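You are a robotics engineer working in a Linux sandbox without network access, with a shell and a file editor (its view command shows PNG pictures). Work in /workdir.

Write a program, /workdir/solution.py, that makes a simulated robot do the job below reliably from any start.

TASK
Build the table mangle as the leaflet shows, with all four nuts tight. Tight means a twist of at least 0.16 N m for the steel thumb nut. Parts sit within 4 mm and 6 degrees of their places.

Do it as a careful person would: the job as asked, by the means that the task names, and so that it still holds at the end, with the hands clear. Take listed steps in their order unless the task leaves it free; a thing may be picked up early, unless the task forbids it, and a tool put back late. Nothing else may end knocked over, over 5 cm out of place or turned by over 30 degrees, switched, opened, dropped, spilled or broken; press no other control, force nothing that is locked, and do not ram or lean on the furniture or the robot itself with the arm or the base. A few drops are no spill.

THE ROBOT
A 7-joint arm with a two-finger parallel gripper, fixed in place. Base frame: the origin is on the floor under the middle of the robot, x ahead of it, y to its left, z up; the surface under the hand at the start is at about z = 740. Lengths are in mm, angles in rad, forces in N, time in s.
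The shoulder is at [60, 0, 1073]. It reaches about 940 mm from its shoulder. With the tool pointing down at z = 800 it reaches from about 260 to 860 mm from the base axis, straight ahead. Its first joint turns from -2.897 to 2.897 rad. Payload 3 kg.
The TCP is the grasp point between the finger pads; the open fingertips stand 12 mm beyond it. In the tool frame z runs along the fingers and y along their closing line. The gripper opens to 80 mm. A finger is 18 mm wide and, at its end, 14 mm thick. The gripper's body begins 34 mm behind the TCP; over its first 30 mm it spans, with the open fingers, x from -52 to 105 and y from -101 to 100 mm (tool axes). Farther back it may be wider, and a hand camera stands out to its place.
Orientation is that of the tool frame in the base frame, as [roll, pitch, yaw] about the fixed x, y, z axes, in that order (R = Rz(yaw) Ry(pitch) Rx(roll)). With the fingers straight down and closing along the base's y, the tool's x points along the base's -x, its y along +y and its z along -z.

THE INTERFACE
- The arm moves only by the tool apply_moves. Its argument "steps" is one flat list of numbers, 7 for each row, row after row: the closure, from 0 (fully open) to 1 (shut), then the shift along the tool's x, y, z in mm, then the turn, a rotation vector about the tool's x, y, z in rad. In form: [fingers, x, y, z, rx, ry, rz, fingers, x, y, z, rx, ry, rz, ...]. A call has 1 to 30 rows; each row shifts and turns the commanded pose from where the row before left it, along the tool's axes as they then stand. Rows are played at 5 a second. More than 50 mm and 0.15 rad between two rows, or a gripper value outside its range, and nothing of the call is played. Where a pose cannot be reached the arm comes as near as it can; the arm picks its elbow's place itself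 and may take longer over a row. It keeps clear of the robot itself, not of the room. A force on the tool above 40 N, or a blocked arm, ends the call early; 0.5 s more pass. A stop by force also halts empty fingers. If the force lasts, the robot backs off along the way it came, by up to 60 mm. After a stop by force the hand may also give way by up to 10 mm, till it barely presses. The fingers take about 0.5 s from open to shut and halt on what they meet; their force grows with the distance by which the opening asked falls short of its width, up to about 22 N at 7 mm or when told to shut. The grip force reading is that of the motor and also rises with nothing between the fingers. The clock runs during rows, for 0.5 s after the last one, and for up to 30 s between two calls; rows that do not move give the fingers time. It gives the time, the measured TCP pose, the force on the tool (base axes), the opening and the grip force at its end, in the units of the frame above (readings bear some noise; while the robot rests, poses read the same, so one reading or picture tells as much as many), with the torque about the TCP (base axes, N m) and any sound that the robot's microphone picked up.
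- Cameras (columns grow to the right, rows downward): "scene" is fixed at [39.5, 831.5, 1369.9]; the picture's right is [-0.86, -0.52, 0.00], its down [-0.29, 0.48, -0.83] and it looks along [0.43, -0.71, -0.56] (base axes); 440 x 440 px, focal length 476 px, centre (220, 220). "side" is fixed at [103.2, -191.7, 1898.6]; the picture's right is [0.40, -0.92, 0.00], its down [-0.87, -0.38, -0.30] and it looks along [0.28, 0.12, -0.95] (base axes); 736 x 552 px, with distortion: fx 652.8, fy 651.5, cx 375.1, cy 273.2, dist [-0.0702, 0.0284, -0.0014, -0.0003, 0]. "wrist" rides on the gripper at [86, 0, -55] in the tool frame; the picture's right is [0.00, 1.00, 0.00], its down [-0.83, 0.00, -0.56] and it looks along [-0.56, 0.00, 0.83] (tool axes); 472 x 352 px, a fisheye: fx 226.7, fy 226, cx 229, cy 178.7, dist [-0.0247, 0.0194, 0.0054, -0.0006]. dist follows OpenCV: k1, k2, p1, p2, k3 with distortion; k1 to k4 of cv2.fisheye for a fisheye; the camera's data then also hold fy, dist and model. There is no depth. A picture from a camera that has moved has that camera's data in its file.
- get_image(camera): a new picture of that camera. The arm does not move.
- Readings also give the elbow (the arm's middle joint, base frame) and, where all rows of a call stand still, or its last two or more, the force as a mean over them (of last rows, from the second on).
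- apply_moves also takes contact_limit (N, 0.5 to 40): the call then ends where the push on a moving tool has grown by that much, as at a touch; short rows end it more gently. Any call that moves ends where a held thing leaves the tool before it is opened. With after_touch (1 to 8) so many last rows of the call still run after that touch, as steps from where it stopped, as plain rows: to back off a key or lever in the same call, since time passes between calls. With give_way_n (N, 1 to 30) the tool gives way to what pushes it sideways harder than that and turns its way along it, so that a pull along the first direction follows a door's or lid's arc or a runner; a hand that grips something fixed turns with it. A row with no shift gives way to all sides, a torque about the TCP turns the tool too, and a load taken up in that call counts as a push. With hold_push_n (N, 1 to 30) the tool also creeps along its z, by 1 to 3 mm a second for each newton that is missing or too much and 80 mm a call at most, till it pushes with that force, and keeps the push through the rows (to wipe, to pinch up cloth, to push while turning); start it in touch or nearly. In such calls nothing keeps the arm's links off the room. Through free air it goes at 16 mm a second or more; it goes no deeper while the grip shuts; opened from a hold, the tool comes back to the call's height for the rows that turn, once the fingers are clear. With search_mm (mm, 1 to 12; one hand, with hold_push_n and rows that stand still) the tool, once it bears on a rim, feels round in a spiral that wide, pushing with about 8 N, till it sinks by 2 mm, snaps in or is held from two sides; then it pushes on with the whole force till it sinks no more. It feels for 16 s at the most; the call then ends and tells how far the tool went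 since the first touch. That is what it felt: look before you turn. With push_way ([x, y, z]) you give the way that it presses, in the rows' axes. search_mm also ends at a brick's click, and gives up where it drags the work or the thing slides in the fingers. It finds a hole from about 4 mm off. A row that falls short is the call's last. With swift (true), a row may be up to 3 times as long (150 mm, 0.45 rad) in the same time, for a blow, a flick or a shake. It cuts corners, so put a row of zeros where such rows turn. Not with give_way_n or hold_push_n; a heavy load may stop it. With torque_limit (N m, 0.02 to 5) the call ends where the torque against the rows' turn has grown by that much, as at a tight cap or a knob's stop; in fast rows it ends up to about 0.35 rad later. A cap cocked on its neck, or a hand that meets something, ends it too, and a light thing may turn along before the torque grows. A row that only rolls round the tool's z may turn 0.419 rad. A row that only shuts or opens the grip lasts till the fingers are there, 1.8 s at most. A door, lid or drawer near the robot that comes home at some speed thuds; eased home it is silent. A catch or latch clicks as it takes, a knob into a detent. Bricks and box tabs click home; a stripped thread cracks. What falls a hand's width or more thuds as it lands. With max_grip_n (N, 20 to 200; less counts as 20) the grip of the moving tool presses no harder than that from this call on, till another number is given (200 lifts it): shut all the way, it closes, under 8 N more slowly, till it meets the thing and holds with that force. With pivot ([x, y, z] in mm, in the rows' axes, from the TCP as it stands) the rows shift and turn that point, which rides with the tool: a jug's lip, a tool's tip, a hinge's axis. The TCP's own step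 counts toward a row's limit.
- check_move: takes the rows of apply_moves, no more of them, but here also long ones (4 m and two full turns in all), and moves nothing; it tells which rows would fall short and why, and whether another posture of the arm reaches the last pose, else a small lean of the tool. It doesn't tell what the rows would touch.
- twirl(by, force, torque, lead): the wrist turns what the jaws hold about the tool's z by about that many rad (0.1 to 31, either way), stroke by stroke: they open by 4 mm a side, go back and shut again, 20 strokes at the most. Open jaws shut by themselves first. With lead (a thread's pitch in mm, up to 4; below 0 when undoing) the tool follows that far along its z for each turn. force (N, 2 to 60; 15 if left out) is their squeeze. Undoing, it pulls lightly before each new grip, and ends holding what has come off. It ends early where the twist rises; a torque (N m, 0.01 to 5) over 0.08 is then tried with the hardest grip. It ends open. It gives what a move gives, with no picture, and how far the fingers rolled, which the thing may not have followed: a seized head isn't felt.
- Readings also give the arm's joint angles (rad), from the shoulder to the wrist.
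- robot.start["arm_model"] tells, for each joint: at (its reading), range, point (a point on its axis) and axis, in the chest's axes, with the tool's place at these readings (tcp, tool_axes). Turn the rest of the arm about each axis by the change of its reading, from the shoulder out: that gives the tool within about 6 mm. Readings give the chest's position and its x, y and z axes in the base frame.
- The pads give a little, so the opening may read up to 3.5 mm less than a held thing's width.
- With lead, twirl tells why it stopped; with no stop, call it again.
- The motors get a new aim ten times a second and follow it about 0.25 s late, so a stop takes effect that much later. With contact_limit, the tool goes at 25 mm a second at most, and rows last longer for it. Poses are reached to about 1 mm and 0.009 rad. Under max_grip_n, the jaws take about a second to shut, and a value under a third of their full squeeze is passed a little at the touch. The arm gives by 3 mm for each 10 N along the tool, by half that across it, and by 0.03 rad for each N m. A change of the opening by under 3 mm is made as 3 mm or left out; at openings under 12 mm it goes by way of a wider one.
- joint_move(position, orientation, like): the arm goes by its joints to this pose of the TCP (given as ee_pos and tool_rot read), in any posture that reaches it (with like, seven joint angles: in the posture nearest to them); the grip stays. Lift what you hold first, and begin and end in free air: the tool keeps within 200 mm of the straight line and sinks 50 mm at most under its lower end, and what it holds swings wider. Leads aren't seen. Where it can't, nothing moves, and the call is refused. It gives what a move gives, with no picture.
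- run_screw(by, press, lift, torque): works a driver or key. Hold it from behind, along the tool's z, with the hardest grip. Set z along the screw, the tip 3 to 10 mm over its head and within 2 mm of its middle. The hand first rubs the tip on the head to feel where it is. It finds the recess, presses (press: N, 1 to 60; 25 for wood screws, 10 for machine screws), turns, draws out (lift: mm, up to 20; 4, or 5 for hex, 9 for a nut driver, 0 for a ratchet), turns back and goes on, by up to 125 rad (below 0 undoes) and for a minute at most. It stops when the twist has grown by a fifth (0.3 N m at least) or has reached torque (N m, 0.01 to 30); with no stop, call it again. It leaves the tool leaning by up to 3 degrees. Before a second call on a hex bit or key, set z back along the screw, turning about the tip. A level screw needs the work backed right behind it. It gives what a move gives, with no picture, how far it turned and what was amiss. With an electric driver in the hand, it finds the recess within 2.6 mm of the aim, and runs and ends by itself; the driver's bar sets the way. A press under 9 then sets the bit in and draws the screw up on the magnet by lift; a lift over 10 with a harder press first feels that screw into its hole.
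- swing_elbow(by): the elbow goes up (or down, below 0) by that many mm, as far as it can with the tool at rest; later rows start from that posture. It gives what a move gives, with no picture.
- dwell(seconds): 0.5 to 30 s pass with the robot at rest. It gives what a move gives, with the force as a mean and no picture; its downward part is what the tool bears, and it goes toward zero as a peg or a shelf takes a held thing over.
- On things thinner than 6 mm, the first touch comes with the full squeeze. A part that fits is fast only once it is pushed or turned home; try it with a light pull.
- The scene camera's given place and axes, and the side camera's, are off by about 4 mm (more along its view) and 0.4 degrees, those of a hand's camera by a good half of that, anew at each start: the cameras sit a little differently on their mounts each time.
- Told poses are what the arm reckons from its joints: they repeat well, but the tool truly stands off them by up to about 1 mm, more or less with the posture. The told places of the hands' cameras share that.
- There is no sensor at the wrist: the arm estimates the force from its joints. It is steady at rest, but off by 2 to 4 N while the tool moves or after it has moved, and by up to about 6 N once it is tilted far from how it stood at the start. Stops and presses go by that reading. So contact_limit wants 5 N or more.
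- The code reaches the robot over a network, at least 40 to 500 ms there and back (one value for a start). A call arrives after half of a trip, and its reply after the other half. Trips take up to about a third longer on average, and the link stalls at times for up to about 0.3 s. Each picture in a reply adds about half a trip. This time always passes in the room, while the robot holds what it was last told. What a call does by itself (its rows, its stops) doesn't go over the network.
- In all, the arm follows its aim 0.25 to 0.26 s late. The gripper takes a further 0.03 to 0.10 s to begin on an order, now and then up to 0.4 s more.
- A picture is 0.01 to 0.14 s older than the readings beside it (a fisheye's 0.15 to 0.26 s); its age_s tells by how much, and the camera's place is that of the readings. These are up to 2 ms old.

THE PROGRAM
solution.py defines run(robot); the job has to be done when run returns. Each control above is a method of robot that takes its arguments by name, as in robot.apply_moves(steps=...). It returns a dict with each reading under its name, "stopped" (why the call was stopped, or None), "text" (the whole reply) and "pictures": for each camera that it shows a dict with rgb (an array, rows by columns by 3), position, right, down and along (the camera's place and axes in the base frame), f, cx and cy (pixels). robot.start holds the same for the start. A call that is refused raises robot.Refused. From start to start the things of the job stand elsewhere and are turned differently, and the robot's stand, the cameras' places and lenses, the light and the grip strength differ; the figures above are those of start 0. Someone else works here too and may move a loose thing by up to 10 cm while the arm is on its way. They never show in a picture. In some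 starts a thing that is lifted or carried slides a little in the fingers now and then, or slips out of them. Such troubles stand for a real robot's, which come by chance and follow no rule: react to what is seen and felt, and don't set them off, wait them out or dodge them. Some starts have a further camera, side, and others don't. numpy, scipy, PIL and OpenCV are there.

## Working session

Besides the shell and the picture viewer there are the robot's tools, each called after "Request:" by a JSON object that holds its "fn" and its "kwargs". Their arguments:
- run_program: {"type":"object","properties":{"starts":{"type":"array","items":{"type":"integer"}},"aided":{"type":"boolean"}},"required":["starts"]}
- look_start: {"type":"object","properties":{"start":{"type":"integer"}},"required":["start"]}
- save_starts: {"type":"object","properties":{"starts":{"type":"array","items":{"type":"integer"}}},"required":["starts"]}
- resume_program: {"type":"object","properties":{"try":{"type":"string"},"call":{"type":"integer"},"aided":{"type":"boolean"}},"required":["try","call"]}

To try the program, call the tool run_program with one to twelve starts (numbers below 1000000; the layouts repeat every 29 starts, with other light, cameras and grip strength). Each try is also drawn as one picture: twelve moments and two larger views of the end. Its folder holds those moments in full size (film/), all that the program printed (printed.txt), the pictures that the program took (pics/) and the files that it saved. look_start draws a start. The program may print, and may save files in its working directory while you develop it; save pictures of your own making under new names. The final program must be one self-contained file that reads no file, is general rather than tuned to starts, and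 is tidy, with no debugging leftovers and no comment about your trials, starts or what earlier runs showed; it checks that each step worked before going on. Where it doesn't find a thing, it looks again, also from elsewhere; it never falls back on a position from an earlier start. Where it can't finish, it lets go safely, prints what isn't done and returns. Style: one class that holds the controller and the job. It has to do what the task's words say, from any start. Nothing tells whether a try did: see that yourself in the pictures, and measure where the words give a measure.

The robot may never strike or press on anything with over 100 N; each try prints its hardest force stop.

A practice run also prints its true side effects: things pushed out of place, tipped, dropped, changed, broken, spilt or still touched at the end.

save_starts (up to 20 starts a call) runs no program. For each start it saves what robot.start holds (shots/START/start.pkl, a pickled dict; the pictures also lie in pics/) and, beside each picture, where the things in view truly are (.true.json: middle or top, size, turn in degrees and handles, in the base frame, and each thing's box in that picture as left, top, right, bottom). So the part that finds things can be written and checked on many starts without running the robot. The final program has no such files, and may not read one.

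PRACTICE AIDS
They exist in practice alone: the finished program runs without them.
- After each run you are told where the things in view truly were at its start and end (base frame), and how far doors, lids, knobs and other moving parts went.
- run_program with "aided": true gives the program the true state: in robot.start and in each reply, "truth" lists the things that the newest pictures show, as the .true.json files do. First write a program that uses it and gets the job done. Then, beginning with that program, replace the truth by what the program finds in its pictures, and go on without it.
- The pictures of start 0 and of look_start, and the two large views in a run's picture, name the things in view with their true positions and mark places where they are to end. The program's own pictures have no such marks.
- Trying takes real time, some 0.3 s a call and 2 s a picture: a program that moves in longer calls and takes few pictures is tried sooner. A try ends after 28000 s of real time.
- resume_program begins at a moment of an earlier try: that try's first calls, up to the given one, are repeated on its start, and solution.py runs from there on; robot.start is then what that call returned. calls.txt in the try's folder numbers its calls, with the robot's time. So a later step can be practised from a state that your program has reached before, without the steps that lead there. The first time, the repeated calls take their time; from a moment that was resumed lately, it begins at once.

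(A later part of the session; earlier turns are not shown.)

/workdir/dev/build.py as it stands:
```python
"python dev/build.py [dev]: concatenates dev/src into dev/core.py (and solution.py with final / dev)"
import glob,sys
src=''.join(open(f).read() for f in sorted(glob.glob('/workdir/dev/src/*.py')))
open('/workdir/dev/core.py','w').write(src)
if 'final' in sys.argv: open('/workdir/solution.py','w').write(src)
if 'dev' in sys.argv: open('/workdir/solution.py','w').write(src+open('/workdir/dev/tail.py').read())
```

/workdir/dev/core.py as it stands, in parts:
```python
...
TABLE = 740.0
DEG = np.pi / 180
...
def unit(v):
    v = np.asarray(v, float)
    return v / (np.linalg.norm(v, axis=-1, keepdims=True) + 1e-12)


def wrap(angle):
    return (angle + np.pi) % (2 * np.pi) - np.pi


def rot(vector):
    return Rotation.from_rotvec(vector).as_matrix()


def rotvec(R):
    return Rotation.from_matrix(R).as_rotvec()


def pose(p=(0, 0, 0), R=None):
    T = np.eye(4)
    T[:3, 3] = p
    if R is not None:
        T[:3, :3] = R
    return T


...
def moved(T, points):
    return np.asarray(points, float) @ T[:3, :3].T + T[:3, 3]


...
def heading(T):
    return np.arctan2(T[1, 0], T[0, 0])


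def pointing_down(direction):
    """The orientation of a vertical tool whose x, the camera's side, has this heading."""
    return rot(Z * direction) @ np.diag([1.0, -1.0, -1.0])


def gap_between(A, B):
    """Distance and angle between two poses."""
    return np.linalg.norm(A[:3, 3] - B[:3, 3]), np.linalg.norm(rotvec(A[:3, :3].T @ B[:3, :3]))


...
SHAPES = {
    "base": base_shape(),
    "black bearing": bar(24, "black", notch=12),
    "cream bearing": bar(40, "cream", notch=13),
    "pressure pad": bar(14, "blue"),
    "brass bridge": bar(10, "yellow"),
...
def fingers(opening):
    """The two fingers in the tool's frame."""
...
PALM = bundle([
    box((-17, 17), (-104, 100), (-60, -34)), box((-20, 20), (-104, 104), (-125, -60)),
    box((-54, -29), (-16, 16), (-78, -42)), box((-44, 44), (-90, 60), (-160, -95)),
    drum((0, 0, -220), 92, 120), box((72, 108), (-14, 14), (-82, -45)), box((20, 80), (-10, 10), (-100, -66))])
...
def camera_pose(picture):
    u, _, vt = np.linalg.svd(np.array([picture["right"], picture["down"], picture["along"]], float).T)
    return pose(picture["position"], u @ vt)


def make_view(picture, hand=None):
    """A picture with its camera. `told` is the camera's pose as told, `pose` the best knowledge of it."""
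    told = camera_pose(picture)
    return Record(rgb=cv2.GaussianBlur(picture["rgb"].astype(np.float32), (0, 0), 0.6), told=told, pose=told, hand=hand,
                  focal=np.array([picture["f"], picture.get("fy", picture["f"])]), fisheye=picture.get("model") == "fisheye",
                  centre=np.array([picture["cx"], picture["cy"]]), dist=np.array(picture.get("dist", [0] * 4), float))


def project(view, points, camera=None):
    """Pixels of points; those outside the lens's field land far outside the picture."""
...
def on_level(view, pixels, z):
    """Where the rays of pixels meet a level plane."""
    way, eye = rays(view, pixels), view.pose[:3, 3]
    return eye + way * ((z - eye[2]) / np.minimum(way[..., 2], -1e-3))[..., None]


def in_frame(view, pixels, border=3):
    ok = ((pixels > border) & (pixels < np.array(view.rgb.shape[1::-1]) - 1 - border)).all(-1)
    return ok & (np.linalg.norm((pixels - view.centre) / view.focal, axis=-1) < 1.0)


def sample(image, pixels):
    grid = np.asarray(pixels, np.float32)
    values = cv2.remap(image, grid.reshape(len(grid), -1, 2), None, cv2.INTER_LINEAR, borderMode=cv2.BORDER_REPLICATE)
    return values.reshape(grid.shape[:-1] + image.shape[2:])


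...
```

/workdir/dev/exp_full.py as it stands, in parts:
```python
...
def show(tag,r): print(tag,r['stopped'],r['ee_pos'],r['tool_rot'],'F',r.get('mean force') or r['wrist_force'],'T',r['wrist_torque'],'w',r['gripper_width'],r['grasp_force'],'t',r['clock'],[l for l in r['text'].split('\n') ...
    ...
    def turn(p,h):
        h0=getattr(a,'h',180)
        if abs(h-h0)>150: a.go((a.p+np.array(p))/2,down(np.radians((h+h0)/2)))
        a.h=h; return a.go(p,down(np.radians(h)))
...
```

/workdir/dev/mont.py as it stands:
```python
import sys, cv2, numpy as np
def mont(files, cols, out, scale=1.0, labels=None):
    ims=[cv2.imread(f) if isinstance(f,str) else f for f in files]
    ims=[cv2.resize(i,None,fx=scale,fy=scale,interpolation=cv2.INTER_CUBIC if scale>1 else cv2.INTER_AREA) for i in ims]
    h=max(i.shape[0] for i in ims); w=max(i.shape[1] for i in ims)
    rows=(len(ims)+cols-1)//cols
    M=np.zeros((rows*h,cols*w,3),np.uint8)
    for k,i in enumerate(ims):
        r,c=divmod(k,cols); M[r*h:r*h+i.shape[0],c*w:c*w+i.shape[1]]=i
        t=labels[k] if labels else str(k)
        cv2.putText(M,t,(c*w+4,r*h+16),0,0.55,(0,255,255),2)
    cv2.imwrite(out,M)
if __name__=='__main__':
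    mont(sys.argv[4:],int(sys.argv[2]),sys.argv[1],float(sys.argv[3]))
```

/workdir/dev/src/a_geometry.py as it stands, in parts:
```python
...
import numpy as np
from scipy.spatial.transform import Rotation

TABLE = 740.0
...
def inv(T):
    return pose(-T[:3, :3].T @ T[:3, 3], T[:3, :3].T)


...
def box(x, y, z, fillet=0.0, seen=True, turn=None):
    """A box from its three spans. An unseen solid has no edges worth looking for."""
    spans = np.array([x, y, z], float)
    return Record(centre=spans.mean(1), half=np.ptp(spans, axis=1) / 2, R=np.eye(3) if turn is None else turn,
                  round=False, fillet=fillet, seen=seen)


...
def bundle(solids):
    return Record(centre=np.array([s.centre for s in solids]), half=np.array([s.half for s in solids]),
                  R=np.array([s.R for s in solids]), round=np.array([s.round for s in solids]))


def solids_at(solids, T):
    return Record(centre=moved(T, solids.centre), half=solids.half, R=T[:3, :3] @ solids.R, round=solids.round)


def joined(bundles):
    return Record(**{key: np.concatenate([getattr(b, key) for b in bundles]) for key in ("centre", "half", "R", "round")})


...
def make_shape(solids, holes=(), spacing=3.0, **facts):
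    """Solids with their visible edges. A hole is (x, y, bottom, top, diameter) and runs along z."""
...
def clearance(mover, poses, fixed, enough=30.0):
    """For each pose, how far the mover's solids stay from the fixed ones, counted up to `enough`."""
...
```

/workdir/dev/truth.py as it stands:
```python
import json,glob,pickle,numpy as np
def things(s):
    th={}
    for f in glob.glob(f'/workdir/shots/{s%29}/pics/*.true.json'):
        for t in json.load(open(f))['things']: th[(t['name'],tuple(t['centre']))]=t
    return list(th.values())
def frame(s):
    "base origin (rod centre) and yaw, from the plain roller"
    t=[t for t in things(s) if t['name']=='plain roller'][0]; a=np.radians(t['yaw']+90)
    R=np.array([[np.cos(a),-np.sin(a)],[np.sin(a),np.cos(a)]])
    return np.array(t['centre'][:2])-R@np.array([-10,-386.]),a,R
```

View /workdir/view/a.png

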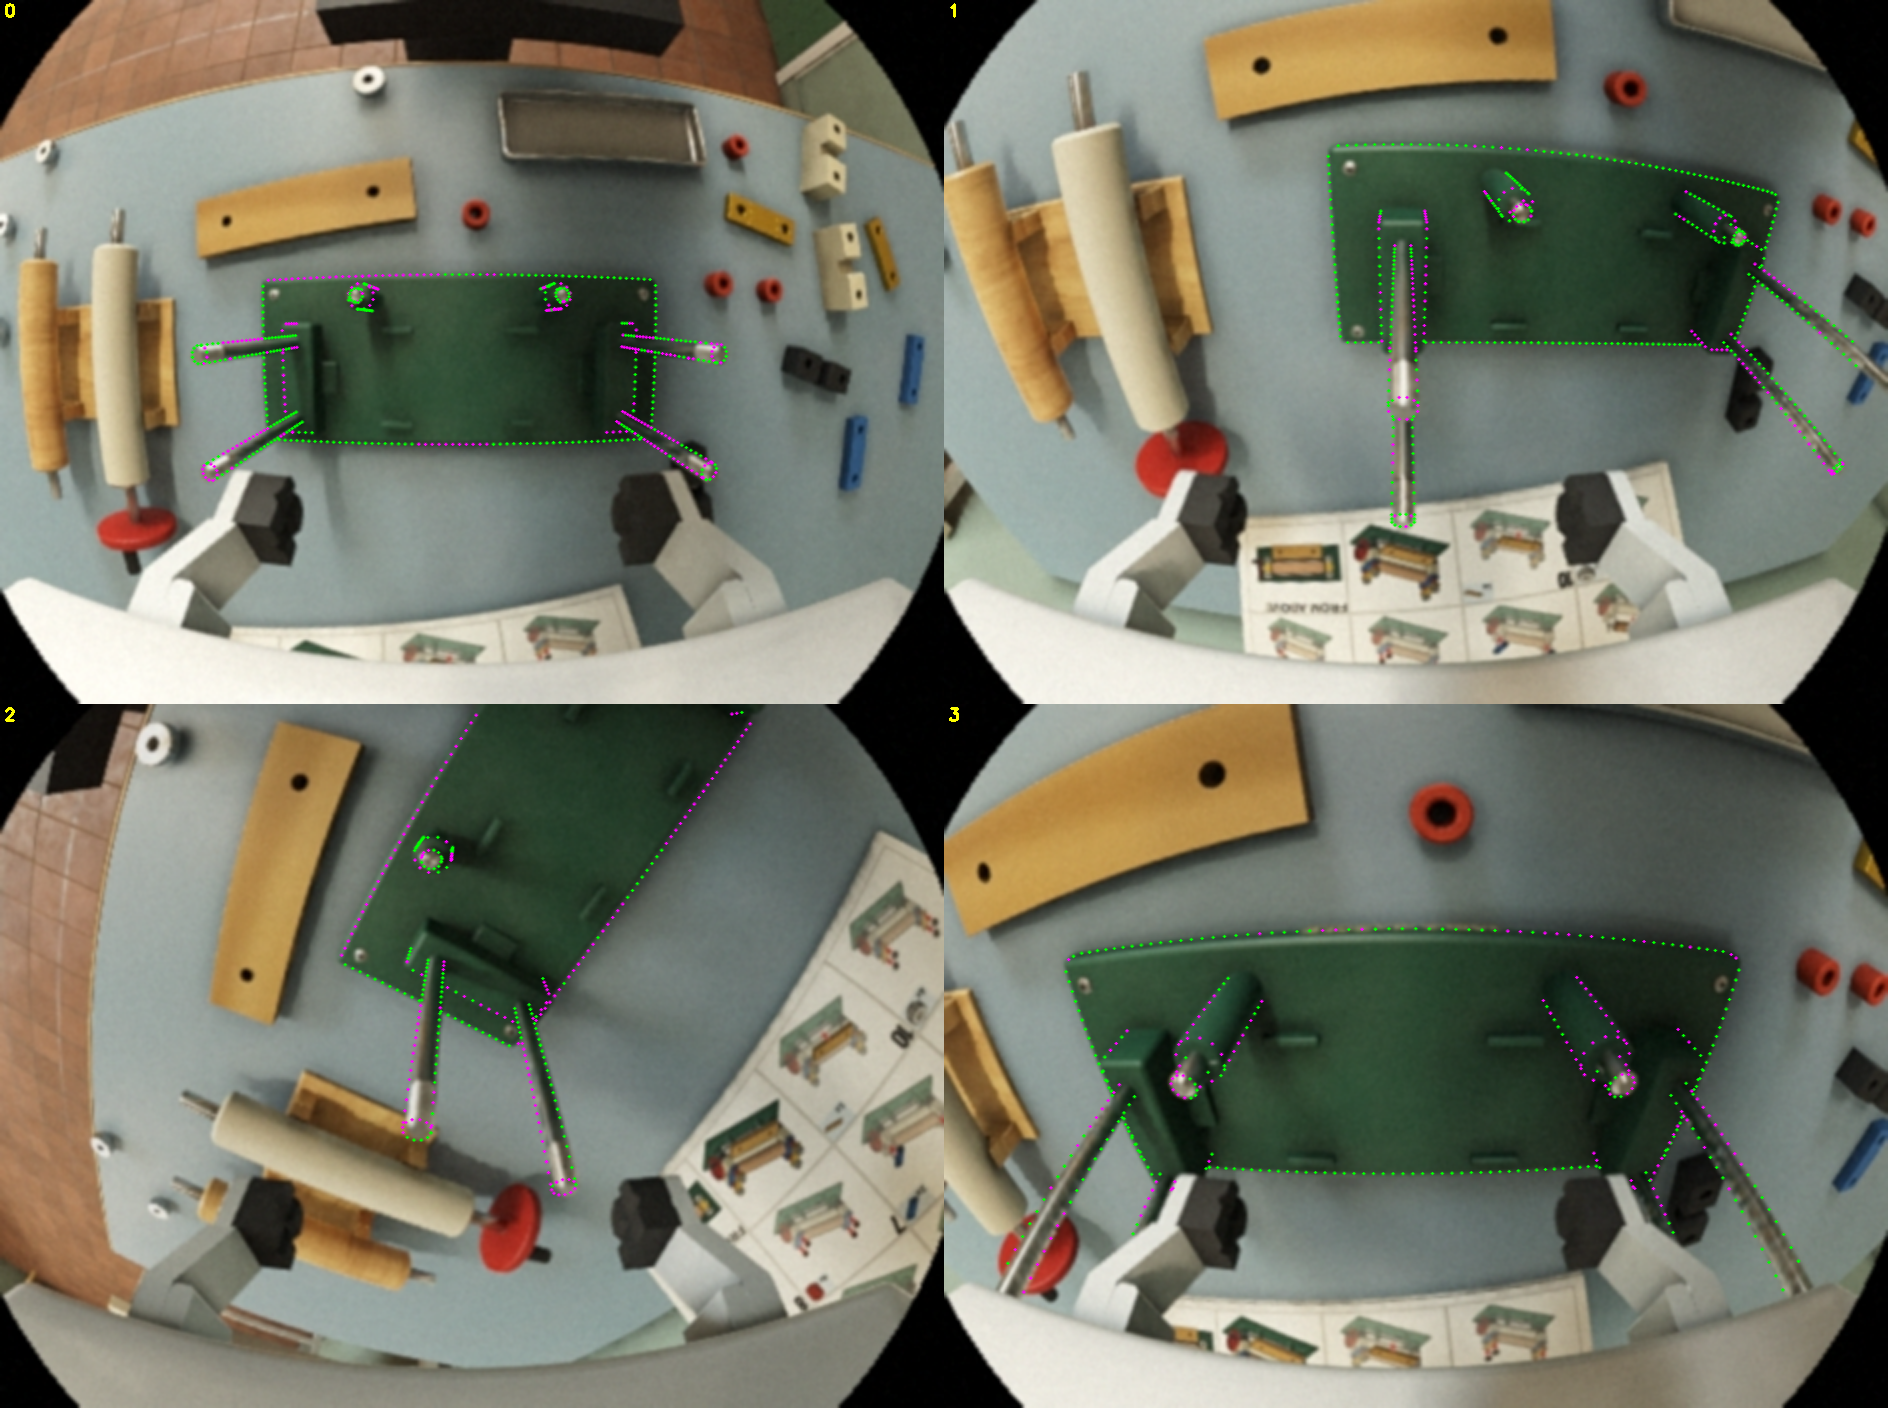

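```bash
cd /workdir
cat > dev/src/e_arm.py <<'EOF'


# ---------------------------------------------------------------- the arm's reach

SHOULDER = np.array([60.0, 0.0, 1073.0])
UPPER_ARM, FOREARM, FOREARM_KINK = 326.6, 392.8, 12.1 * DEG
WRIST_BACK, WRIST_SIDE = 207.0, 88.0
STRETCH, ROLL = (218.0, 714.0), (-3.60, 2.03)


def posture(poses):
    """For tool poses: the distance from shoulder to wrist, and about where the last joint stands."""
    poses = np.asarray(poses).reshape(-1, 4, 4)
    along, back = poses[:, :3, 2], poses[:, :3, 3] - WRIST_BACK * poses[:, :3, 2] - SHOULDER
    outward = unit(back * (1, 1, 0))

    def square(v):
        return v - (v * along).sum(1, keepdims=True) * along

    side = unit(square(outward))
    for _ in range(3):
        wrist = back - WRIST_SIDE * side
        stretch = np.linalg.norm(wrist, axis=1)
        bend = np.arccos(np.clip((FOREARM ** 2 + stretch ** 2 - UPPER_ARM ** 2) / (2 * FOREARM * stretch), -1, 1))
        slope = (np.arcsin(wrist[:, 2] / stretch) - bend - FOREARM_KINK)[:, None]
        forearm = square(unit(wrist * (1, 1, 0)) * np.cos(slope) + Z * np.sin(slope))
        side = unit(forearm * np.sign((forearm * side).sum(1, keepdims=True)) + 0.2 * square(outward))
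    roll = np.arctan2((side * poses[:, :3, 1]).sum(1), -(side * poses[:, :3, 0]).sum(1))
    return stretch, wrap(roll - np.mean(ROLL)) + np.mean(ROLL)


def spare_reach(poses):
    """How far, roughly in mm, each pose lies inside the arm's reach; below 0 it is out of reach."""
    stretch, roll = posture(poses)
    return np.min([stretch - STRETCH[0], STRETCH[1] - stretch, 200 * (roll - ROLL[0]), 200 * (ROLL[1] - roll)], axis=0)


def to_polar(T):
    """Bearing and radius from the shoulder, height, the tool's spin from the bearing, and its lean."""
    x, y, _ = T[:3, 3] - SHOULDER
    bearing = np.arctan2(y, x)
    lean = unit(np.cross(-Z, T[:3, 2])) * np.arccos(np.clip(-T[2, 2], -1, 1))
    middle = np.pi - posture(T)[1][0]
    spin = wrap(heading(rot(-lean) @ T[:3, :3]) - bearing - middle) + middle
    return np.r_[bearing, np.hypot(x, y), T[2, 3], spin, (rot(-Z * bearing) @ lean)[:2]]


def from_polar(values):
    values = np.atleast_2d(values)
    bearing, radius, z, spin = values.T[:4]
    poses = np.tile(np.eye(4), (len(values), 1, 1))
    poses[:, :3, :3] = rot(np.outer(bearing, Z)) @ rot(np.c_[values[:, 4:], 0 * z]) @ pointing_down(spin[:, None])
    poses[:, :3, 3] = np.c_[SHOULDER[0] + radius * np.cos(bearing), radius * np.sin(bearing), z]
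    return poses


def line(start, goal, stride, turn=0.12):
    """Evenly spaced poses from just after the start to the goal."""
    distance, angle = gap_between(start, goal)
    count = int(max(1, np.ceil(distance / stride), np.ceil(angle / turn)))
    spin = rotvec(start[:3, :3].T @ goal[:3, :3])
    return [pose(start[:3, 3] + s * (goal[:3, 3] - start[:3, 3]), start[:3, :3] @ rot(s * spin))
            for s in np.arange(1, count + 1) / count]
EOF
cat > dev/src/d_detect.py <<'EOF'


# ---------------------------------------------------------------- finding things

def tints(rgb):
    """Red and blue against green, and the brightness, all as logarithms."""
    r, g, b = np.moveaxis(np.log(rgb + 6), -1, 0)
    return np.stack([r - g, b - g, g], -1)


def is_green(view):
    red, blue, _ = np.moveaxis(tints(view.rgb), -1, 0)
    return (red + blue < -0.42) & (red < -0.2) & (blue < -0.08)


def search_patch(views, masks, size, lay, seeds):
    """Finds a rectangle that the masks show. It is laid by `lay` at an (x, y, heading) near one of the seeds."""
    grid = np.array(list(itertools.product(np.linspace(-1, 1, 9), repeat=2)))
    inner, border = grid * (np.array(size) / 2 - 8), grid[np.abs(grid).max(1) == 1] * (np.array(size) / 2 + 12)
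    points = moved(lay, np.pad(np.r_[inner, border], ((0, 0), (0, 1))))
    sign = np.r_[np.full(len(inner), 1 / len(inner)), np.full(len(border), -0.7 / len(border))]
    draws = np.random.default_rng(0)
    for width in (40, 20, 10, 5, 2):
        world = points @ np.swapaxes(rot(np.outer(seeds[:, 2], Z)), 1, 2) + (seeds * (1, 1, 0))[:, None]
        pixels = [project(view, world) for view in views]
        merit = sum(sample(mask.astype(np.float32), p) * in_frame(view, p) for view, mask, p in zip(views, masks, pixels)) @ sign
        best = seeds[np.argsort(-merit)[:12]]
        seeds = np.r_[best, np.repeat(best, 40, 0) + draws.normal(0, width, (40 * len(best), 3)) * (1, 1, 0.005)]
    return pose((*best[0, :2], TABLE), rot(Z * best[0, 2])), merit.max()
EOF
cat > dev/t2.py <<'EOF'
from dbg import *
import truth
for s in range(29):
    S=pickle.load(open(f'shots/{s}/start.pkl','rb')); o,a,R=truth.frame(s); t=time.time()
    out=[]
    for names in (['scene'],['scene','wrist']):
        V=[make_view(S['pictures'][n]) for n in names]; M=[is_green(v) for v in V]
        P=np.concatenate([on_level(v,np.argwhere(m)[:,::-1],752) for v,m in zip(V,M)])
        r=np.hypot(P[:,0]-60,P[:,1]); P=P[(r>200)&(r<900)]
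        g=np.random.default_rng(0); seeds=np.c_[P[g.integers(len(P),size=2000),:2],g.uniform(0,np.pi,2000)]
        T,m=search_patch(V,M,(124,300),pose((0,0,752)),seeds)
        out.append(f'{(R.T@(T[:2,3]-o)).round()} {(np.degrees(heading(T)-a)+90)%180-90:.1f} {m:.2f}')
    print(s,out,round(time.time()-t,2))
EOF
python dev/t2.py
```

```text
0 ['[-17.   4.] -0.1 0.94', '[-16.   3.] 0.3 1.88'] 0.27
1 ['[-12. -10.] 1.1 0.82', '[-13.  -5.] 0.6 1.71'] 0.25
2 ['[-20.  16.] -2.0 0.86', '[-19.   7.] -2.0 1.70'] 0.24
3 ['[-12.  11.] -1.0 0.88', '[-11.   4.] 0.2 1.83'] 0.26
4 ['[-27.  33.] -1.8 0.82', '[-26.  -0.] -1.4 1.56'] 0.26
5 ['[-24.  -9.] -1.2 0.91', '[-17.  -7.] 0.5 1.72'] 0.25
6 ['[-20.   4.] 2.9 0.89', '[-20.  -8.] 0.6 1.75'] 0.25
7 ['[-23.   7.] -2.3 0.86', '[-21.   8.] -0.6 1.81'] 0.25
8 ['[-20.  29.] -0.7 0.75', '[-17.  -9.] 1.1 1.48'] 0.25
9 ['[-13. -13.] -0.2 0.88', '[-18.  -7.] 0.4 1.72'] 0.24
10 ['[-10.   9.] 0.9 0.89', '[-12.   4.] -1.1 1.83'] 0.25
11 ['[-13. -12.] 1.3 0.87', '[-14.  -5.] -0.3 1.82'] 0.24
12 ['[-8. -8.] 1.4 0.85', '[-15.  -4.] 0.6 1.70'] 0.24
13 ['[ -6. -13.] 1.1 0.89', '[-18.  -5.] 0.3 1.75'] 0.25
14 ['[-11.   4.] 0.2 0.88', '[-13.   1.] -0.0 1.80'] 0.24
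15 ['[-13.  13.] 2.7 0.94', '[-14.   1.] -1.3 1.82'] 0.25
16 ['[-23. -31.] 2.0 0.83', '[-17.  12.] 1.4 1.57'] 0.26
17 ['[-10. -15.] 1.0 0.83', '[-13. -14.] 0.4 1.66'] 0.25
18 ['[-10. -20.] 0.1 0.84', '[-10.  -6.] -1.4 1.68'] 0.25
19 ['[-18. -20.] 1.2 0.81', '[-21. -14.] -0.3 1.62'] 0.26
20 ['[-8.  6.] -3.0 0.82', '[-13.  -4.] -0.5 1.70'] 0.25
21 ['[-8. -7.] -0.8 0.83', '[-13.  -5.] 0.7 1.78'] 0.25
22 ['[-20.   2.] 1.0 0.79', '[-16.  -0.] 0.0 1.57'] 0.25
23 ['[-9.  3.] -0.4 0.85', '[-10.   2.] 0.1 1.64'] 0.25
24 ['[ -6. -12.] -1.0 0.84', '[-12.  -7.] -1.3 1.70'] 0.25
25 ['[-10.  -4.] 1.8 0.90', '[-15.   1.] -0.8 1.83'] 0.25
26 ['[-2.  0.] 0.3 0.84', '[-12.   1.] -0.8 1.78'] 0.25
27 ['[-21. -15.] 0.4 0.88', '[-19. -10.] -0.3 1.65'] 0.26
28 ['[-10.   2.] -0.5 0.85', '[-14.  -4.] -0.2 1.77'] 0.26
```

```bash
cd /workdir; python - <<'EOF'
import re
p='dev/src/a_geometry.py'; s=open(p).read()
s=s.replace("from scipy.spatial.transform import Rotation\n","from scipy.sparse import csgraph, csr_matrix\nfrom scipy.spatial.transform import Rotation\n")
open(p,'w').write(s)
p='dev/src/e_arm.py'; s=open(p).read()
s=s.replace('''"""For tool poses: the distance from shoulder to wrist, and about where the last joint stands."""''','''"""For tool poses: the distance from shoulder to wrist, about where the last joint stands, and the forearm's pose."""''')
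s=s.replace('''        forearm = square(unit(wrist * (1, 1, 0)) * np.cos(slope) + Z * np.sin(slope))
        side = unit(forearm * np.sign((forearm * side).sum(1, keepdims=True)) + 0.2 * square(outward))
''','''        forearm = unit(wrist * (1, 1, 0)) * np.cos(slope) + Z * np.sin(slope)
        side = unit(square(forearm) * np.sign((forearm * side).sum(1, keepdims=True)) + 0.2 * square(outward))
''')
s=s.replace('''    return stretch, wrap(roll - np.mean(ROLL)) + np.mean(ROLL)
''','''    frames, level = np.tile(np.eye(4), (len(poses), 1, 1)), unit(np.cross(Z, wrist))
    frames[:, :3] = np.stack([forearm, level, np.cross(forearm, level), wrist + SHOULDER], -1)
    return stretch, wrap(roll - np.mean(ROLL)) + np.mean(ROLL), frames
''')
s=s.replace("    stretch, roll = posture(poses)\n","    stretch, roll, _ = posture(poses)\n")
s=s.replace("STRETCH, ROLL = (218.0, 714.0), (-3.60, 2.03)\n","STRETCH, ROLL = (218.0, 714.0), (-3.60, 2.03)\nFOREARM_SOLIDS = bundle([box((-380, 50), (-70, 70), (-55, 55))])\n")
s+='''

def cheapest_path(cost, lengths, start, goal):
    """The cheapest way between two cells of a grid of costs whose cells have these lengths, or None."""
    index = np.arange(cost.size).reshape(cost.shape)
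    froms, tos, weights = [], [], []
    for step in itertools.product((0, 1), (-1, 0, 1), (-1, 0, 1)):
        here = tuple(slice(max(0, -d), n - max(0, d)) for d, n in zip(step, cost.shape))
        there = tuple(slice(max(0, d), n - max(0, -d)) for d, n in zip(step, cost.shape))
        weight = (cost[here] + cost[there]) * (np.linalg.norm(np.multiply(step, lengths)) + 1e-6)
        open_ = np.isfinite(weight)
        froms.append(index[here][open_])
        tos.append(index[there][open_])
        weights.append(weight[open_])
    graph = csr_matrix((np.concatenate(weights), (np.concatenate(froms), np.concatenate(tos))), (cost.size,) * 2)
    before = csgraph.dijkstra(graph, indices=index[start], return_predecessors=True)[1]
    path = [index[goal]]
    while path[-1] != index[start]:
        if before[path[-1]] < 0:
            return None
        path.append(before[path[-1]])
    return path[::-1]


def plan_route(start, goal, mover, obstacles, laden):
    """Poses that take the tool round the obstacles. A laden hand stays low, so that a slip would do little harm."""
    a, b = to_polar(start), to_polar(goal)
    b[0] = a[0] + wrap(b[0] - a[0])
    change = b - a
    across = np.hypot(change[0] * max(a[1], b[1]), change[1])
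    count = int(max(across / 25, abs(change[2]) / 25, abs(change[3]) / 0.13, np.linalg.norm(change[4:]) / 0.1)) + 1
    rises, swerves = np.arange(-16, 22) * 15.0, np.arange(-4, 5) * 25.0
    ends = (0, 16, 4), (count, 16, 4)
    share = np.linspace(0, 1, count + 1)[:, None]
    for turning in (share, np.minimum(2 * share, 1), np.maximum(2 * share - 1, 0)):
        grid = np.zeros((count + 1, len(rises), len(swerves), 6))
        grid += np.c_[a[:3] + share * change[:3], a[3:] + turning * change[3:]][:, None, None]
        grid[..., 2] += rises[:, None]
        grid[..., 1] += swerves
        cells = grid.reshape(-1, 6)
        poses = from_polar(cells)
        spare = spare_reach(poses)
        room = np.full(len(poses), -1.0)
        lowest = np.min(poses[:, 2, :3] @ mover.centre.T - np.abs(np.einsum("pj,sjk->psk", poses[:, 2, :3], mover.R)
                                                                  * mover.half).sum(2), 1) + cells[:, 2] - TABLE
        usable = (spare >= min(0, *spare_reach([start, goal])) - 0.1) & (lowest > -3) & (cells[:, 2] < max(1080, a[2], b[2]) + 1)
        room[usable] = np.minimum(clearance(mover, poses[usable], obstacles),
                                  clearance(FOREARM_SOLIDS, posture(poses[usable])[2], obstacles))
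        cost = (1 + 0.4 * (30 - room) + 0.5 * np.maximum(0, (30 if laden else 60) - lowest) + 0.2 * np.maximum(0, 15 - spare)
                + np.maximum(lowest, 0) / (40 if laden else 600)).reshape(grid.shape[:3])
        room, usable = room.reshape(cost.shape), usable.reshape(cost.shape)
        allowed = usable & (room >= 12)
        for i, level, middle in ends:
            allowed[i, level:, middle] |= usable[i, level:, middle] & (room[i, level:, middle] >= room[i, level, middle] - 0.5)
        path = cheapest_path(np.where(allowed, cost, np.inf), (max(across / count, 10), 15, 25), *ends)
        if path is not None:
            points = cells[path]
            points[1:-1] = (points[:-2] + 2 * points[1:-1] + points[2:]) / 4
            return list(from_polar(points[1:]))
    return None


def paced(start, poses, stride, turn=0.14):
    """The way through the poses, cut into rows of about the given stride and turn."""
    fine = [start]
    for T in poses:
        fine += line(fine[-1], T, stride / 4, turn / 4)
    rows = [start]
    for T, following in zip(fine[1:], fine[2:]):
        distance, angle = gap_between(rows[-1], following)
        if distance > stride or angle > turn:
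            rows.append(T)
    return rows[1:] + [fine[-1]]
'''
open(p,'w').write(s)
EOF
cat > dev/tail.py <<'EOF'


# ---- dev recorder
import pickle, traceback
class Recorder:
    def __init__(s, robot):
        s.robot=robot; s.start=robot.start; s.Refused=robot.Refused; s.log=[('start',{},robot.start)]
    def __getattr__(s, name):
        def call(**kw):
            r=getattr(s.robot,name)(**kw); s.log.append((name,kw,r)); return r
        return call
def run(robot):
    rec=Recorder(robot)
    try: MangleBuilder(rec).run()
    finally: pickle.dump(rec.log,open('rec.pkl','wb'))
EOF
cat > dev/src/f_job.py <<'EOF'


class MangleBuilder:
    def __init__(self, robot):
        self.robot = robot
        self.read(robot.start)
        self.aim = self.tool
        self.closure = 1 - self.opening / 80
        self.lens = inv(self.tool) @ camera_pose(robot.start["pictures"]["wrist"])
        self.mount = np.eye(4)
        self.things = []

    def read(self, reply):
        self.reply = reply
        self.tool = pose(reply["ee_pos"], Rotation.from_euler("xyz", reply["tool_rot"]).as_matrix())
        self.opening = reply["gripper_width"]

    def rows(self, poses):
        rows, last = [], self.aim
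        for T in poses:
            step = inv(last) @ T
            rows.append([self.closure, *step[:3, 3], *rotvec(step[:3, :3])])
            last = T
        return [float(value) for row in rows for value in row]

    def play(self, poses, **options):
        for i in range(0, len(poses), 30):
            self.read(self.robot.apply_moves(steps=self.rows(poses[i:i + 30]), **options))
            short = [v for key, v in self.reply.items() if key.startswith("out of reach")]
            if self.reply["stopped"] or short:
                print("STOP", self.reply["stopped"], short)
                self.aim = self.tool
                return False
            self.aim = poses[i:i + 30][-1]
        return True

    def travel(self, goal):
        obstacles = joined([solids_at(SHAPES[t.kind].solids, t.pose) for t in self.things])
        route = plan_route(self.aim, goal, joined([fingers(80), PALM]), obstacles, False)
        if route is None:
            print("no route"); return False
        return self.play(paced(self.aim, route, 45) + [goal])

    def look(self):
        return make_view(self.robot.get_image(camera="wrist")["pictures"]["wrist"])

    def run(self):
        V=[make_view(self.robot.start['pictures'][n]) for n in ('scene','wrist')]; M=[is_green(v) for v in V]
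        P=np.concatenate([on_level(v,np.argwhere(m)[:,::-1],752) for v,m in zip(V,M)])
        r=np.hypot(P[:,0]-60,P[:,1]); P=P[(r>200)&(r<900)]
        g=np.random.default_rng(0); seeds=np.c_[P[g.integers(len(P),size=2000),:2],g.uniform(0,np.pi,2000)]
        T,m=search_patch(V,M,(124,300),pose((0,0,752)),seeds)
        if T[:3,0]@(T[:3,3]-SHOULDER)<0: T=T@pose(R=rot(Z*np.pi))
        B=T@pose((14,0,0))
        SHAPES['leaf']=make_shape([box((170,420),(-330,220),(0,280))])
        self.things=[Record(kind='base',pose=B),Record(kind='leaf',pose=B)]
        def at(x,y,z,spin,lean=(0,0)):
            v=to_polar(pose(moved(B,(x,y,z)),pointing_down(0))); v[3]=spin*DEG; v[4:]=np.array(lean)*DEG; G=from_polar(v)[0]
            if spare_reach(G)[0]<0: print('skip',x,y,z,spin); return
            if self.travel(G):
                st,ro,_=posture(self.tool); j=self.reply['joint angles']; print(x,y,z,spin,lean,'roll %.2f %.2f j3 %.2f'%(ro[0],j[6],j[2]),'err',(self.tool[:3,3]-G[:3,3]).round(1),(rotvec(self.tool[:3,:3]@G[:3,:3].T)).round(3)); self.look()
        at(0,0,260,180)
        for spin in (80,130,180,230,280,330,370): at(-5,0,200,spin)
        at(0,110,195,180); at(0,-110,195,180); at(0,-110,195,270); at(0,110,195,90)
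        at(-20,0,200,180,(0,20)); at(-20,0,200,180,(0,-20)); at(-20,0,200,180,(20,0)); at(-20,0,200,180,(-20,0))
        for x,y in [(-110,-450),(90,-450),(60,-150),(-110,-150),(-110,150),(60,150),(90,450),(-110,450)]: at(x,y,270,180)
        at(-10,-276,120,180); at(-10,-386,120,180);at(-10,-330,140,270); at(-130,-450,120,180);at(-140,-100,120,180); at(-140,100,120,180); at(-50,330,120,180); at(70,330,120,180)
        self.robot.get_image(camera="scene")


def run(robot):
    MangleBuilder(robot).run()
EOF
python dev/build.py dev
```

```text
(no output)
```

Request:
{"fn": "run_program", "kwargs": {"starts": [200,201], "aided": true}}

```text
start 200: the program crashed; ended at 0 s after 1 calls; force stops 0; side effects: none; picture: runs/015_start200/film.png
truly, at the start (base frame, mm): black bearing middle [632.0, 273.0, 752.0], turned -179.0 degrees; black bearing middle [602.0, 413.0, 752.0], turned -150.0 degrees; cream bearing middle [380.0, 523.0, 760.0], turned -84.0 degrees; cream bearing middle [251.0, 470.0, 760.0], turned 45.0 degrees; pressure pad middle [128.0, 583.0, 747.0], turned 128.0 degrees; pressure pad middle [371.0, 648.0, 747.0], turned 123.0 degrees; brass bridge middle [453.0, 419.0, 745.0], turned -117.0 degrees; brass bridge middle [371.0, 372.0, 745.0], turned -126.0 degrees; red buffer middle [169.0, 366.0, 749.0], turned 89.0 degrees; red buffer middle [97.0, 400.0, 749.0], turned -154.0 degrees; red buffer middle [230.0, 319.0, 749.0], turned -104.0 degrees; red buffer middle [139.0, 426.0, 749.0], turned -127.0 degrees; crank roller middle [730.0, 56.0, 784.0], turned -45.0 degrees; plain roller middle [792.0, -37.0, 784.0], turned -45.0 degrees; drip pan middle [301.0, 214.0, 749.0], turned -67.0 degrees; feed board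 middle [493.0, 61.0, 747.0], turned -40.0 degrees
truly, at the end (base frame, mm): black bearing middle [632.0, 273.0, 752.0], turned -179.0 degrees; black bearing middle [602.0, 413.0, 752.0], turned -150.0 degrees; cream bearing middle [380.0, 523.0, 760.0], turned -84.0 degrees; cream bearing middle [251.0, 470.0, 760.0], turned 45.0 degrees; pressure pad middle [128.0, 583.0, 747.0], turned 128.0 degrees; pressure pad middle [371.0, 648.0, 747.0], turned 123.0 degrees; brass bridge middle [453.0, 419.0, 745.0], turned -117.0 degrees; brass bridge middle [371.0, 372.0, 745.0], turned -126.0 degrees; red buffer middle [169.0, 366.0, 749.0], turned 89.0 degrees; red buffer middle [97.0, 400.0, 749.0], turned -154.0 degrees; red buffer middle [230.0, 319.0, 749.0], turned -104.0 degrees; red buffer middle [139.0, 426.0, 749.0], turned -127.0 degrees; crank roller middle [730.0, 56.0, 784.0], turned -45.0 degrees; plain roller middle [792.0, -37.0, 784.0], turned -45.0 degrees; drip pan middle [301.0, 214.0, 749.0], turned -67.0 degrees; feed board middle [493.0, 61.0, 747.0], turned -40.0 degrees
Traceback (most recent call last):
  File "solution.py", line 685, in run
    try: MangleBuilder(rec).run()
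         ~~~~~~~~~~~~~~~~~~~~~~^^
  File "solution.py", line 661, in run
    at(0,0,260,180)
    ~~^^^^^^^^^^^^^
  File "solution.py", line 659, in at
    if self.travel(G):
       ~~~~~~~~~~~^^^
  File "solution.py", line 641, in travel
    return self.play(paced(self.aim, route, 45) + [goal])
           ~~~~~~~~~^^^^^^^^^^^^^^^^^^^^^^^^^^^^^^^^^^^^^
  File "solution.py", line 627, in play
    self.read(self.robot.apply_moves(steps=self.rows(poses[i:i + 30]), **options))
              ~~~~~~~~~~~~~~~~~~~~~~^^^^^^^^^^^^^^^^^^^^^^^^^^^^^^^^^^^^^^^^^^^^^
  File "solution.py", line 681, in call
    r=getattr(s.robot,name)(**kw); s.log.append((name,kw,r)); return r
Refused: -0.0012499999999999734 is not a number from 0 to 1

start 201: the program ran to its end; ended at 93 s after 65 calls; force stops 0; side effects: none; picture: runs/015_start201/film.png
truly, at the start (base frame, mm): black bearing middle [669.0, 27.0, 752.0], turned 106.0 degrees; black bearing middle [650.0, 98.0, 752.0], turned 90.0 degrees; cream bearing middle [619.0, 235.0, 760.0], turned 22.0 degrees; cream bearing middle [538.0, 293.0, 760.0], turned 173.0 degrees; pressure pad middle [464.0, 542.0, 747.0], turned -136.0 degrees; pressure pad middle [655.0, 441.0, 747.0], turned 41.0 degrees; brass bridge middle [427.0, 271.0, 745.0], turned 4.0 degrees; brass bridge middle [459.0, 370.0, 745.0], turned -8.0 degrees; red buffer middle [514.0, 423.0, 749.0], turned 126.0 degrees; red buffer middle [362.0, 223.0, 749.0], turned 114.0 degrees; red buffer middle [359.0, 331.0, 749.0], turned -67.0 degrees; red buffer middle [307.0, 181.0, 749.0], turned 82.0 degrees; crank roller middle [556.0, -276.0, 784.0], turned -90.0 degrees; plain roller middle [534.0, -386.0, 784.0], turned -90.0 degrees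; drip pan middle [412.0, 108.0, 749.0], turned -87.0 degrees; feed board middle [375.0, -86.0, 747.0], turned -3.0 degrees
truly, at the end (base frame, mm): black bearing middle [669.0, 27.0, 752.0], turned 106.0 degrees; black bearing middle [650.0, 98.0, 752.0], turned 90.0 degrees; cream bearing middle [619.0, 235.0, 760.0], turned 22.0 degrees; cream bearing middle [538.0, 293.0, 760.0], turned 173.0 degrees; pressure pad middle [464.0, 542.0, 747.0], turned -136.0 degrees; pressure pad middle [655.0, 441.0, 747.0], turned 41.0 degrees; brass bridge middle [427.0, 271.0, 745.0], turned 4.0 degrees; brass bridge middle [459.0, 370.0, 745.0], turned -8.0 degrees; red buffer middle [514.0, 423.0, 749.0], turned 126.0 degrees; red buffer middle [362.0, 223.0, 749.0], turned 114.0 degrees; red buffer middle [359.0, 331.0, 749.0], turned -67.0 degrees; red buffer middle [307.0, 181.0, 749.0], turned 82.0 degrees; crank roller middle [556.0, -276.0, 784.0], turned -90.0 degrees; plain roller middle [534.0, -386.0, 784.0], turned -90.0 degrees; drip pan middle [412.0, 108.0, 749.0], turned -87.0 degrees; feed board middle [375.0, -86.0, 747.0], turned -3.0 degrees
.2 -0.6] [-0.001  0.003  0.   ]
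-5 0 200 280 (0, 0) roll -1.74 -1.74 j3 -0.18 err [-0.5 -0.2 -0.5] [-0.004  0.001  0.   ]
-5 0 200 330 (0, 0) roll -2.61 -2.61 j3 -0.18 err [-0.4 -0.1 -0.5] [-0.003 -0.003 -0.   ]
-5 0 200 370 (0, 0) roll -3.31 -3.31 j3 -0.18 err [-0.4  0.1 -0.5] [-0.001 -0.003 -0.001]
0 110 195 180 (0, 0) roll 0.01 0.01 j3 -0.04 err [ 0.1  0.2 -0.5] [-0.003 -0.001 -0.005]
0 -110 195 180 (0, 0) roll 0.00 -0.01 j3 -0.26 err [-1.  -0.7 -0.3] [ 0.    -0.    -0.005]
0 -110 195 270 (0, 0) roll -1.57 -1.58 j3 -0.22 err [-0.9 -0.2 -0.6] [ 0.002  0.001 -0.006]
0 110 195 90 (0, 0) roll 1.58 1.58 j3 -0.02 err [ 0.4 -0.1 -0.4] [-0.003  0.003 -0.009]
-20 0 200 180 (0, 20) roll 0.00 -0.01 j3 -0.08 err [-0.6  0.4  0.1] [-0.002  0.003 -0.002]
-20 0 200 180 (0, -20) roll 0.01 0.04 j3 -0.08 err [-0.6  0.   0.2] [-0.001 -0.002 -0.006]
-20 0 200 180 (20, 0) roll -0.40 -0.46 j3 -0.26 err [-0.2  0.1 -0.3] [-0.    -0.004 -0.002]
-20 0 200 180 (-20, 0) roll 0.41 0.47 j3 -0.12 err [0.1 0.4 0.2] [-0.001  0.004 -0.008]
-110 -450 270 180 (0, 0) roll 0.00 -0.07 j3 -0.55 err [-2.4  0.5 -0.3] [ 0.     0.003 -0.005]
90 -450 270 180 (0, 0) roll 0.00 -0.14 j3 -0.43 err [-2.4 -0.6  0.2] [-0.001  0.001 -0.004]
60 -150 270 180 (0, 0) roll 0.01 -0.02 j3 -0.30 err [-0.8 -0.4 -0.2] [-0.003  0.001 -0.007]
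-110 -150 270 180 (0, 0) roll 0.01 0.14 j3 -0.35 err [-0.4  0.7 -0.2] [-0.002 -0.001 -0.005]
-110 150 270 180 (0, 0) roll 0.01 0.01 j3 -0.01 err [ 0.7  0.9 -0.2] [-0.001 -0.002 -0.003]
60 150 270 180 (0, 0) roll 0.00 -0.01 j3 -0.06 err [ 0.9 -0.9 -0.6] [ 0.002  0.    -0.005]
90 450 270 180 (0, 0) roll -0.00 0.03 j3 0.08 err [ 2.7 -0.8 -0.5] [-0.003  0.001 -0.001]
-110 450 270 180 (0, 0) roll 0.00 0.03 j3 0.20 err [ 2.3  0.2 -0.1] [ 0.003 -0.    -0.007]
-10 -276 120 180 (0, 0) roll -0.00 -0.18 j3 -0.41 err [-1.8 -0.4 -0.9] [ 0.     0.002 -0.001]
-10 -386 120 180 (0, 0) roll -0.00 -0.21 j3 -0.43 err [-2.3 -0.4 -0.9] [-0.001  0.001 -0.   ]
-10 -330 140 270 (0, 0) roll -1.57 -1.62 j3 -0.14 err [-1.9 -0.  -1.3] [-0.004 -0.001 -0.003]
-130 -450 120 180 (0, 0) roll -0.00 -0.25 j3 -0.52 err [-1.8  0.3 -1.2] [ 0.001 -0.001 -0.002]
-140 -100 120 180 (0, 0) roll 0.01 0.08 j3 -0.36 err [-1.3  0.4 -1.3] [-0.002 -0.002 -0.005]
-140 100 120 180 (0, 0) roll 0.01 0.02 j3 -0.07 err [ 0.   0.8 -1. ] [-0.004  0.001  0.001]
-50 330 120 180 (0, 0) roll 0.00 0.03 j3 0.05 err [ 0.3  0.6 -1.6] [-0.002  0.001 -0.002]
70 330 120 180 (0, 0) roll 0.00 0.01 j3 0.02 err [ 0.9 -0.5 -1.3] [-0.    -0.    -0.005]
```

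```bash
cd /workdir; sed -i 's|self.closure = 1 - self.opening / 80|self.closure = max(0.0, 1 - self.opening / 80)|' dev/src/f_job.py; python - <<'EOF'
p='/workdir/dev/tail.py'; s=open(p).read()
s=s.replace("""    try: MangleBuilder(rec).run()
    finally: pickle.dump(rec.log,open('rec.pkl','wb'))""","""    import contextlib
    try:
        with open('log.txt','w') as f, contextlib.redirect_stdout(f): MangleBuilder(rec).run()
    finally: pickle.dump(rec.log,open('rec.pkl','wb'))""")
open(p,'w').write(s)
EOF
python dev/build.py dev
```

```text
(no output)
```

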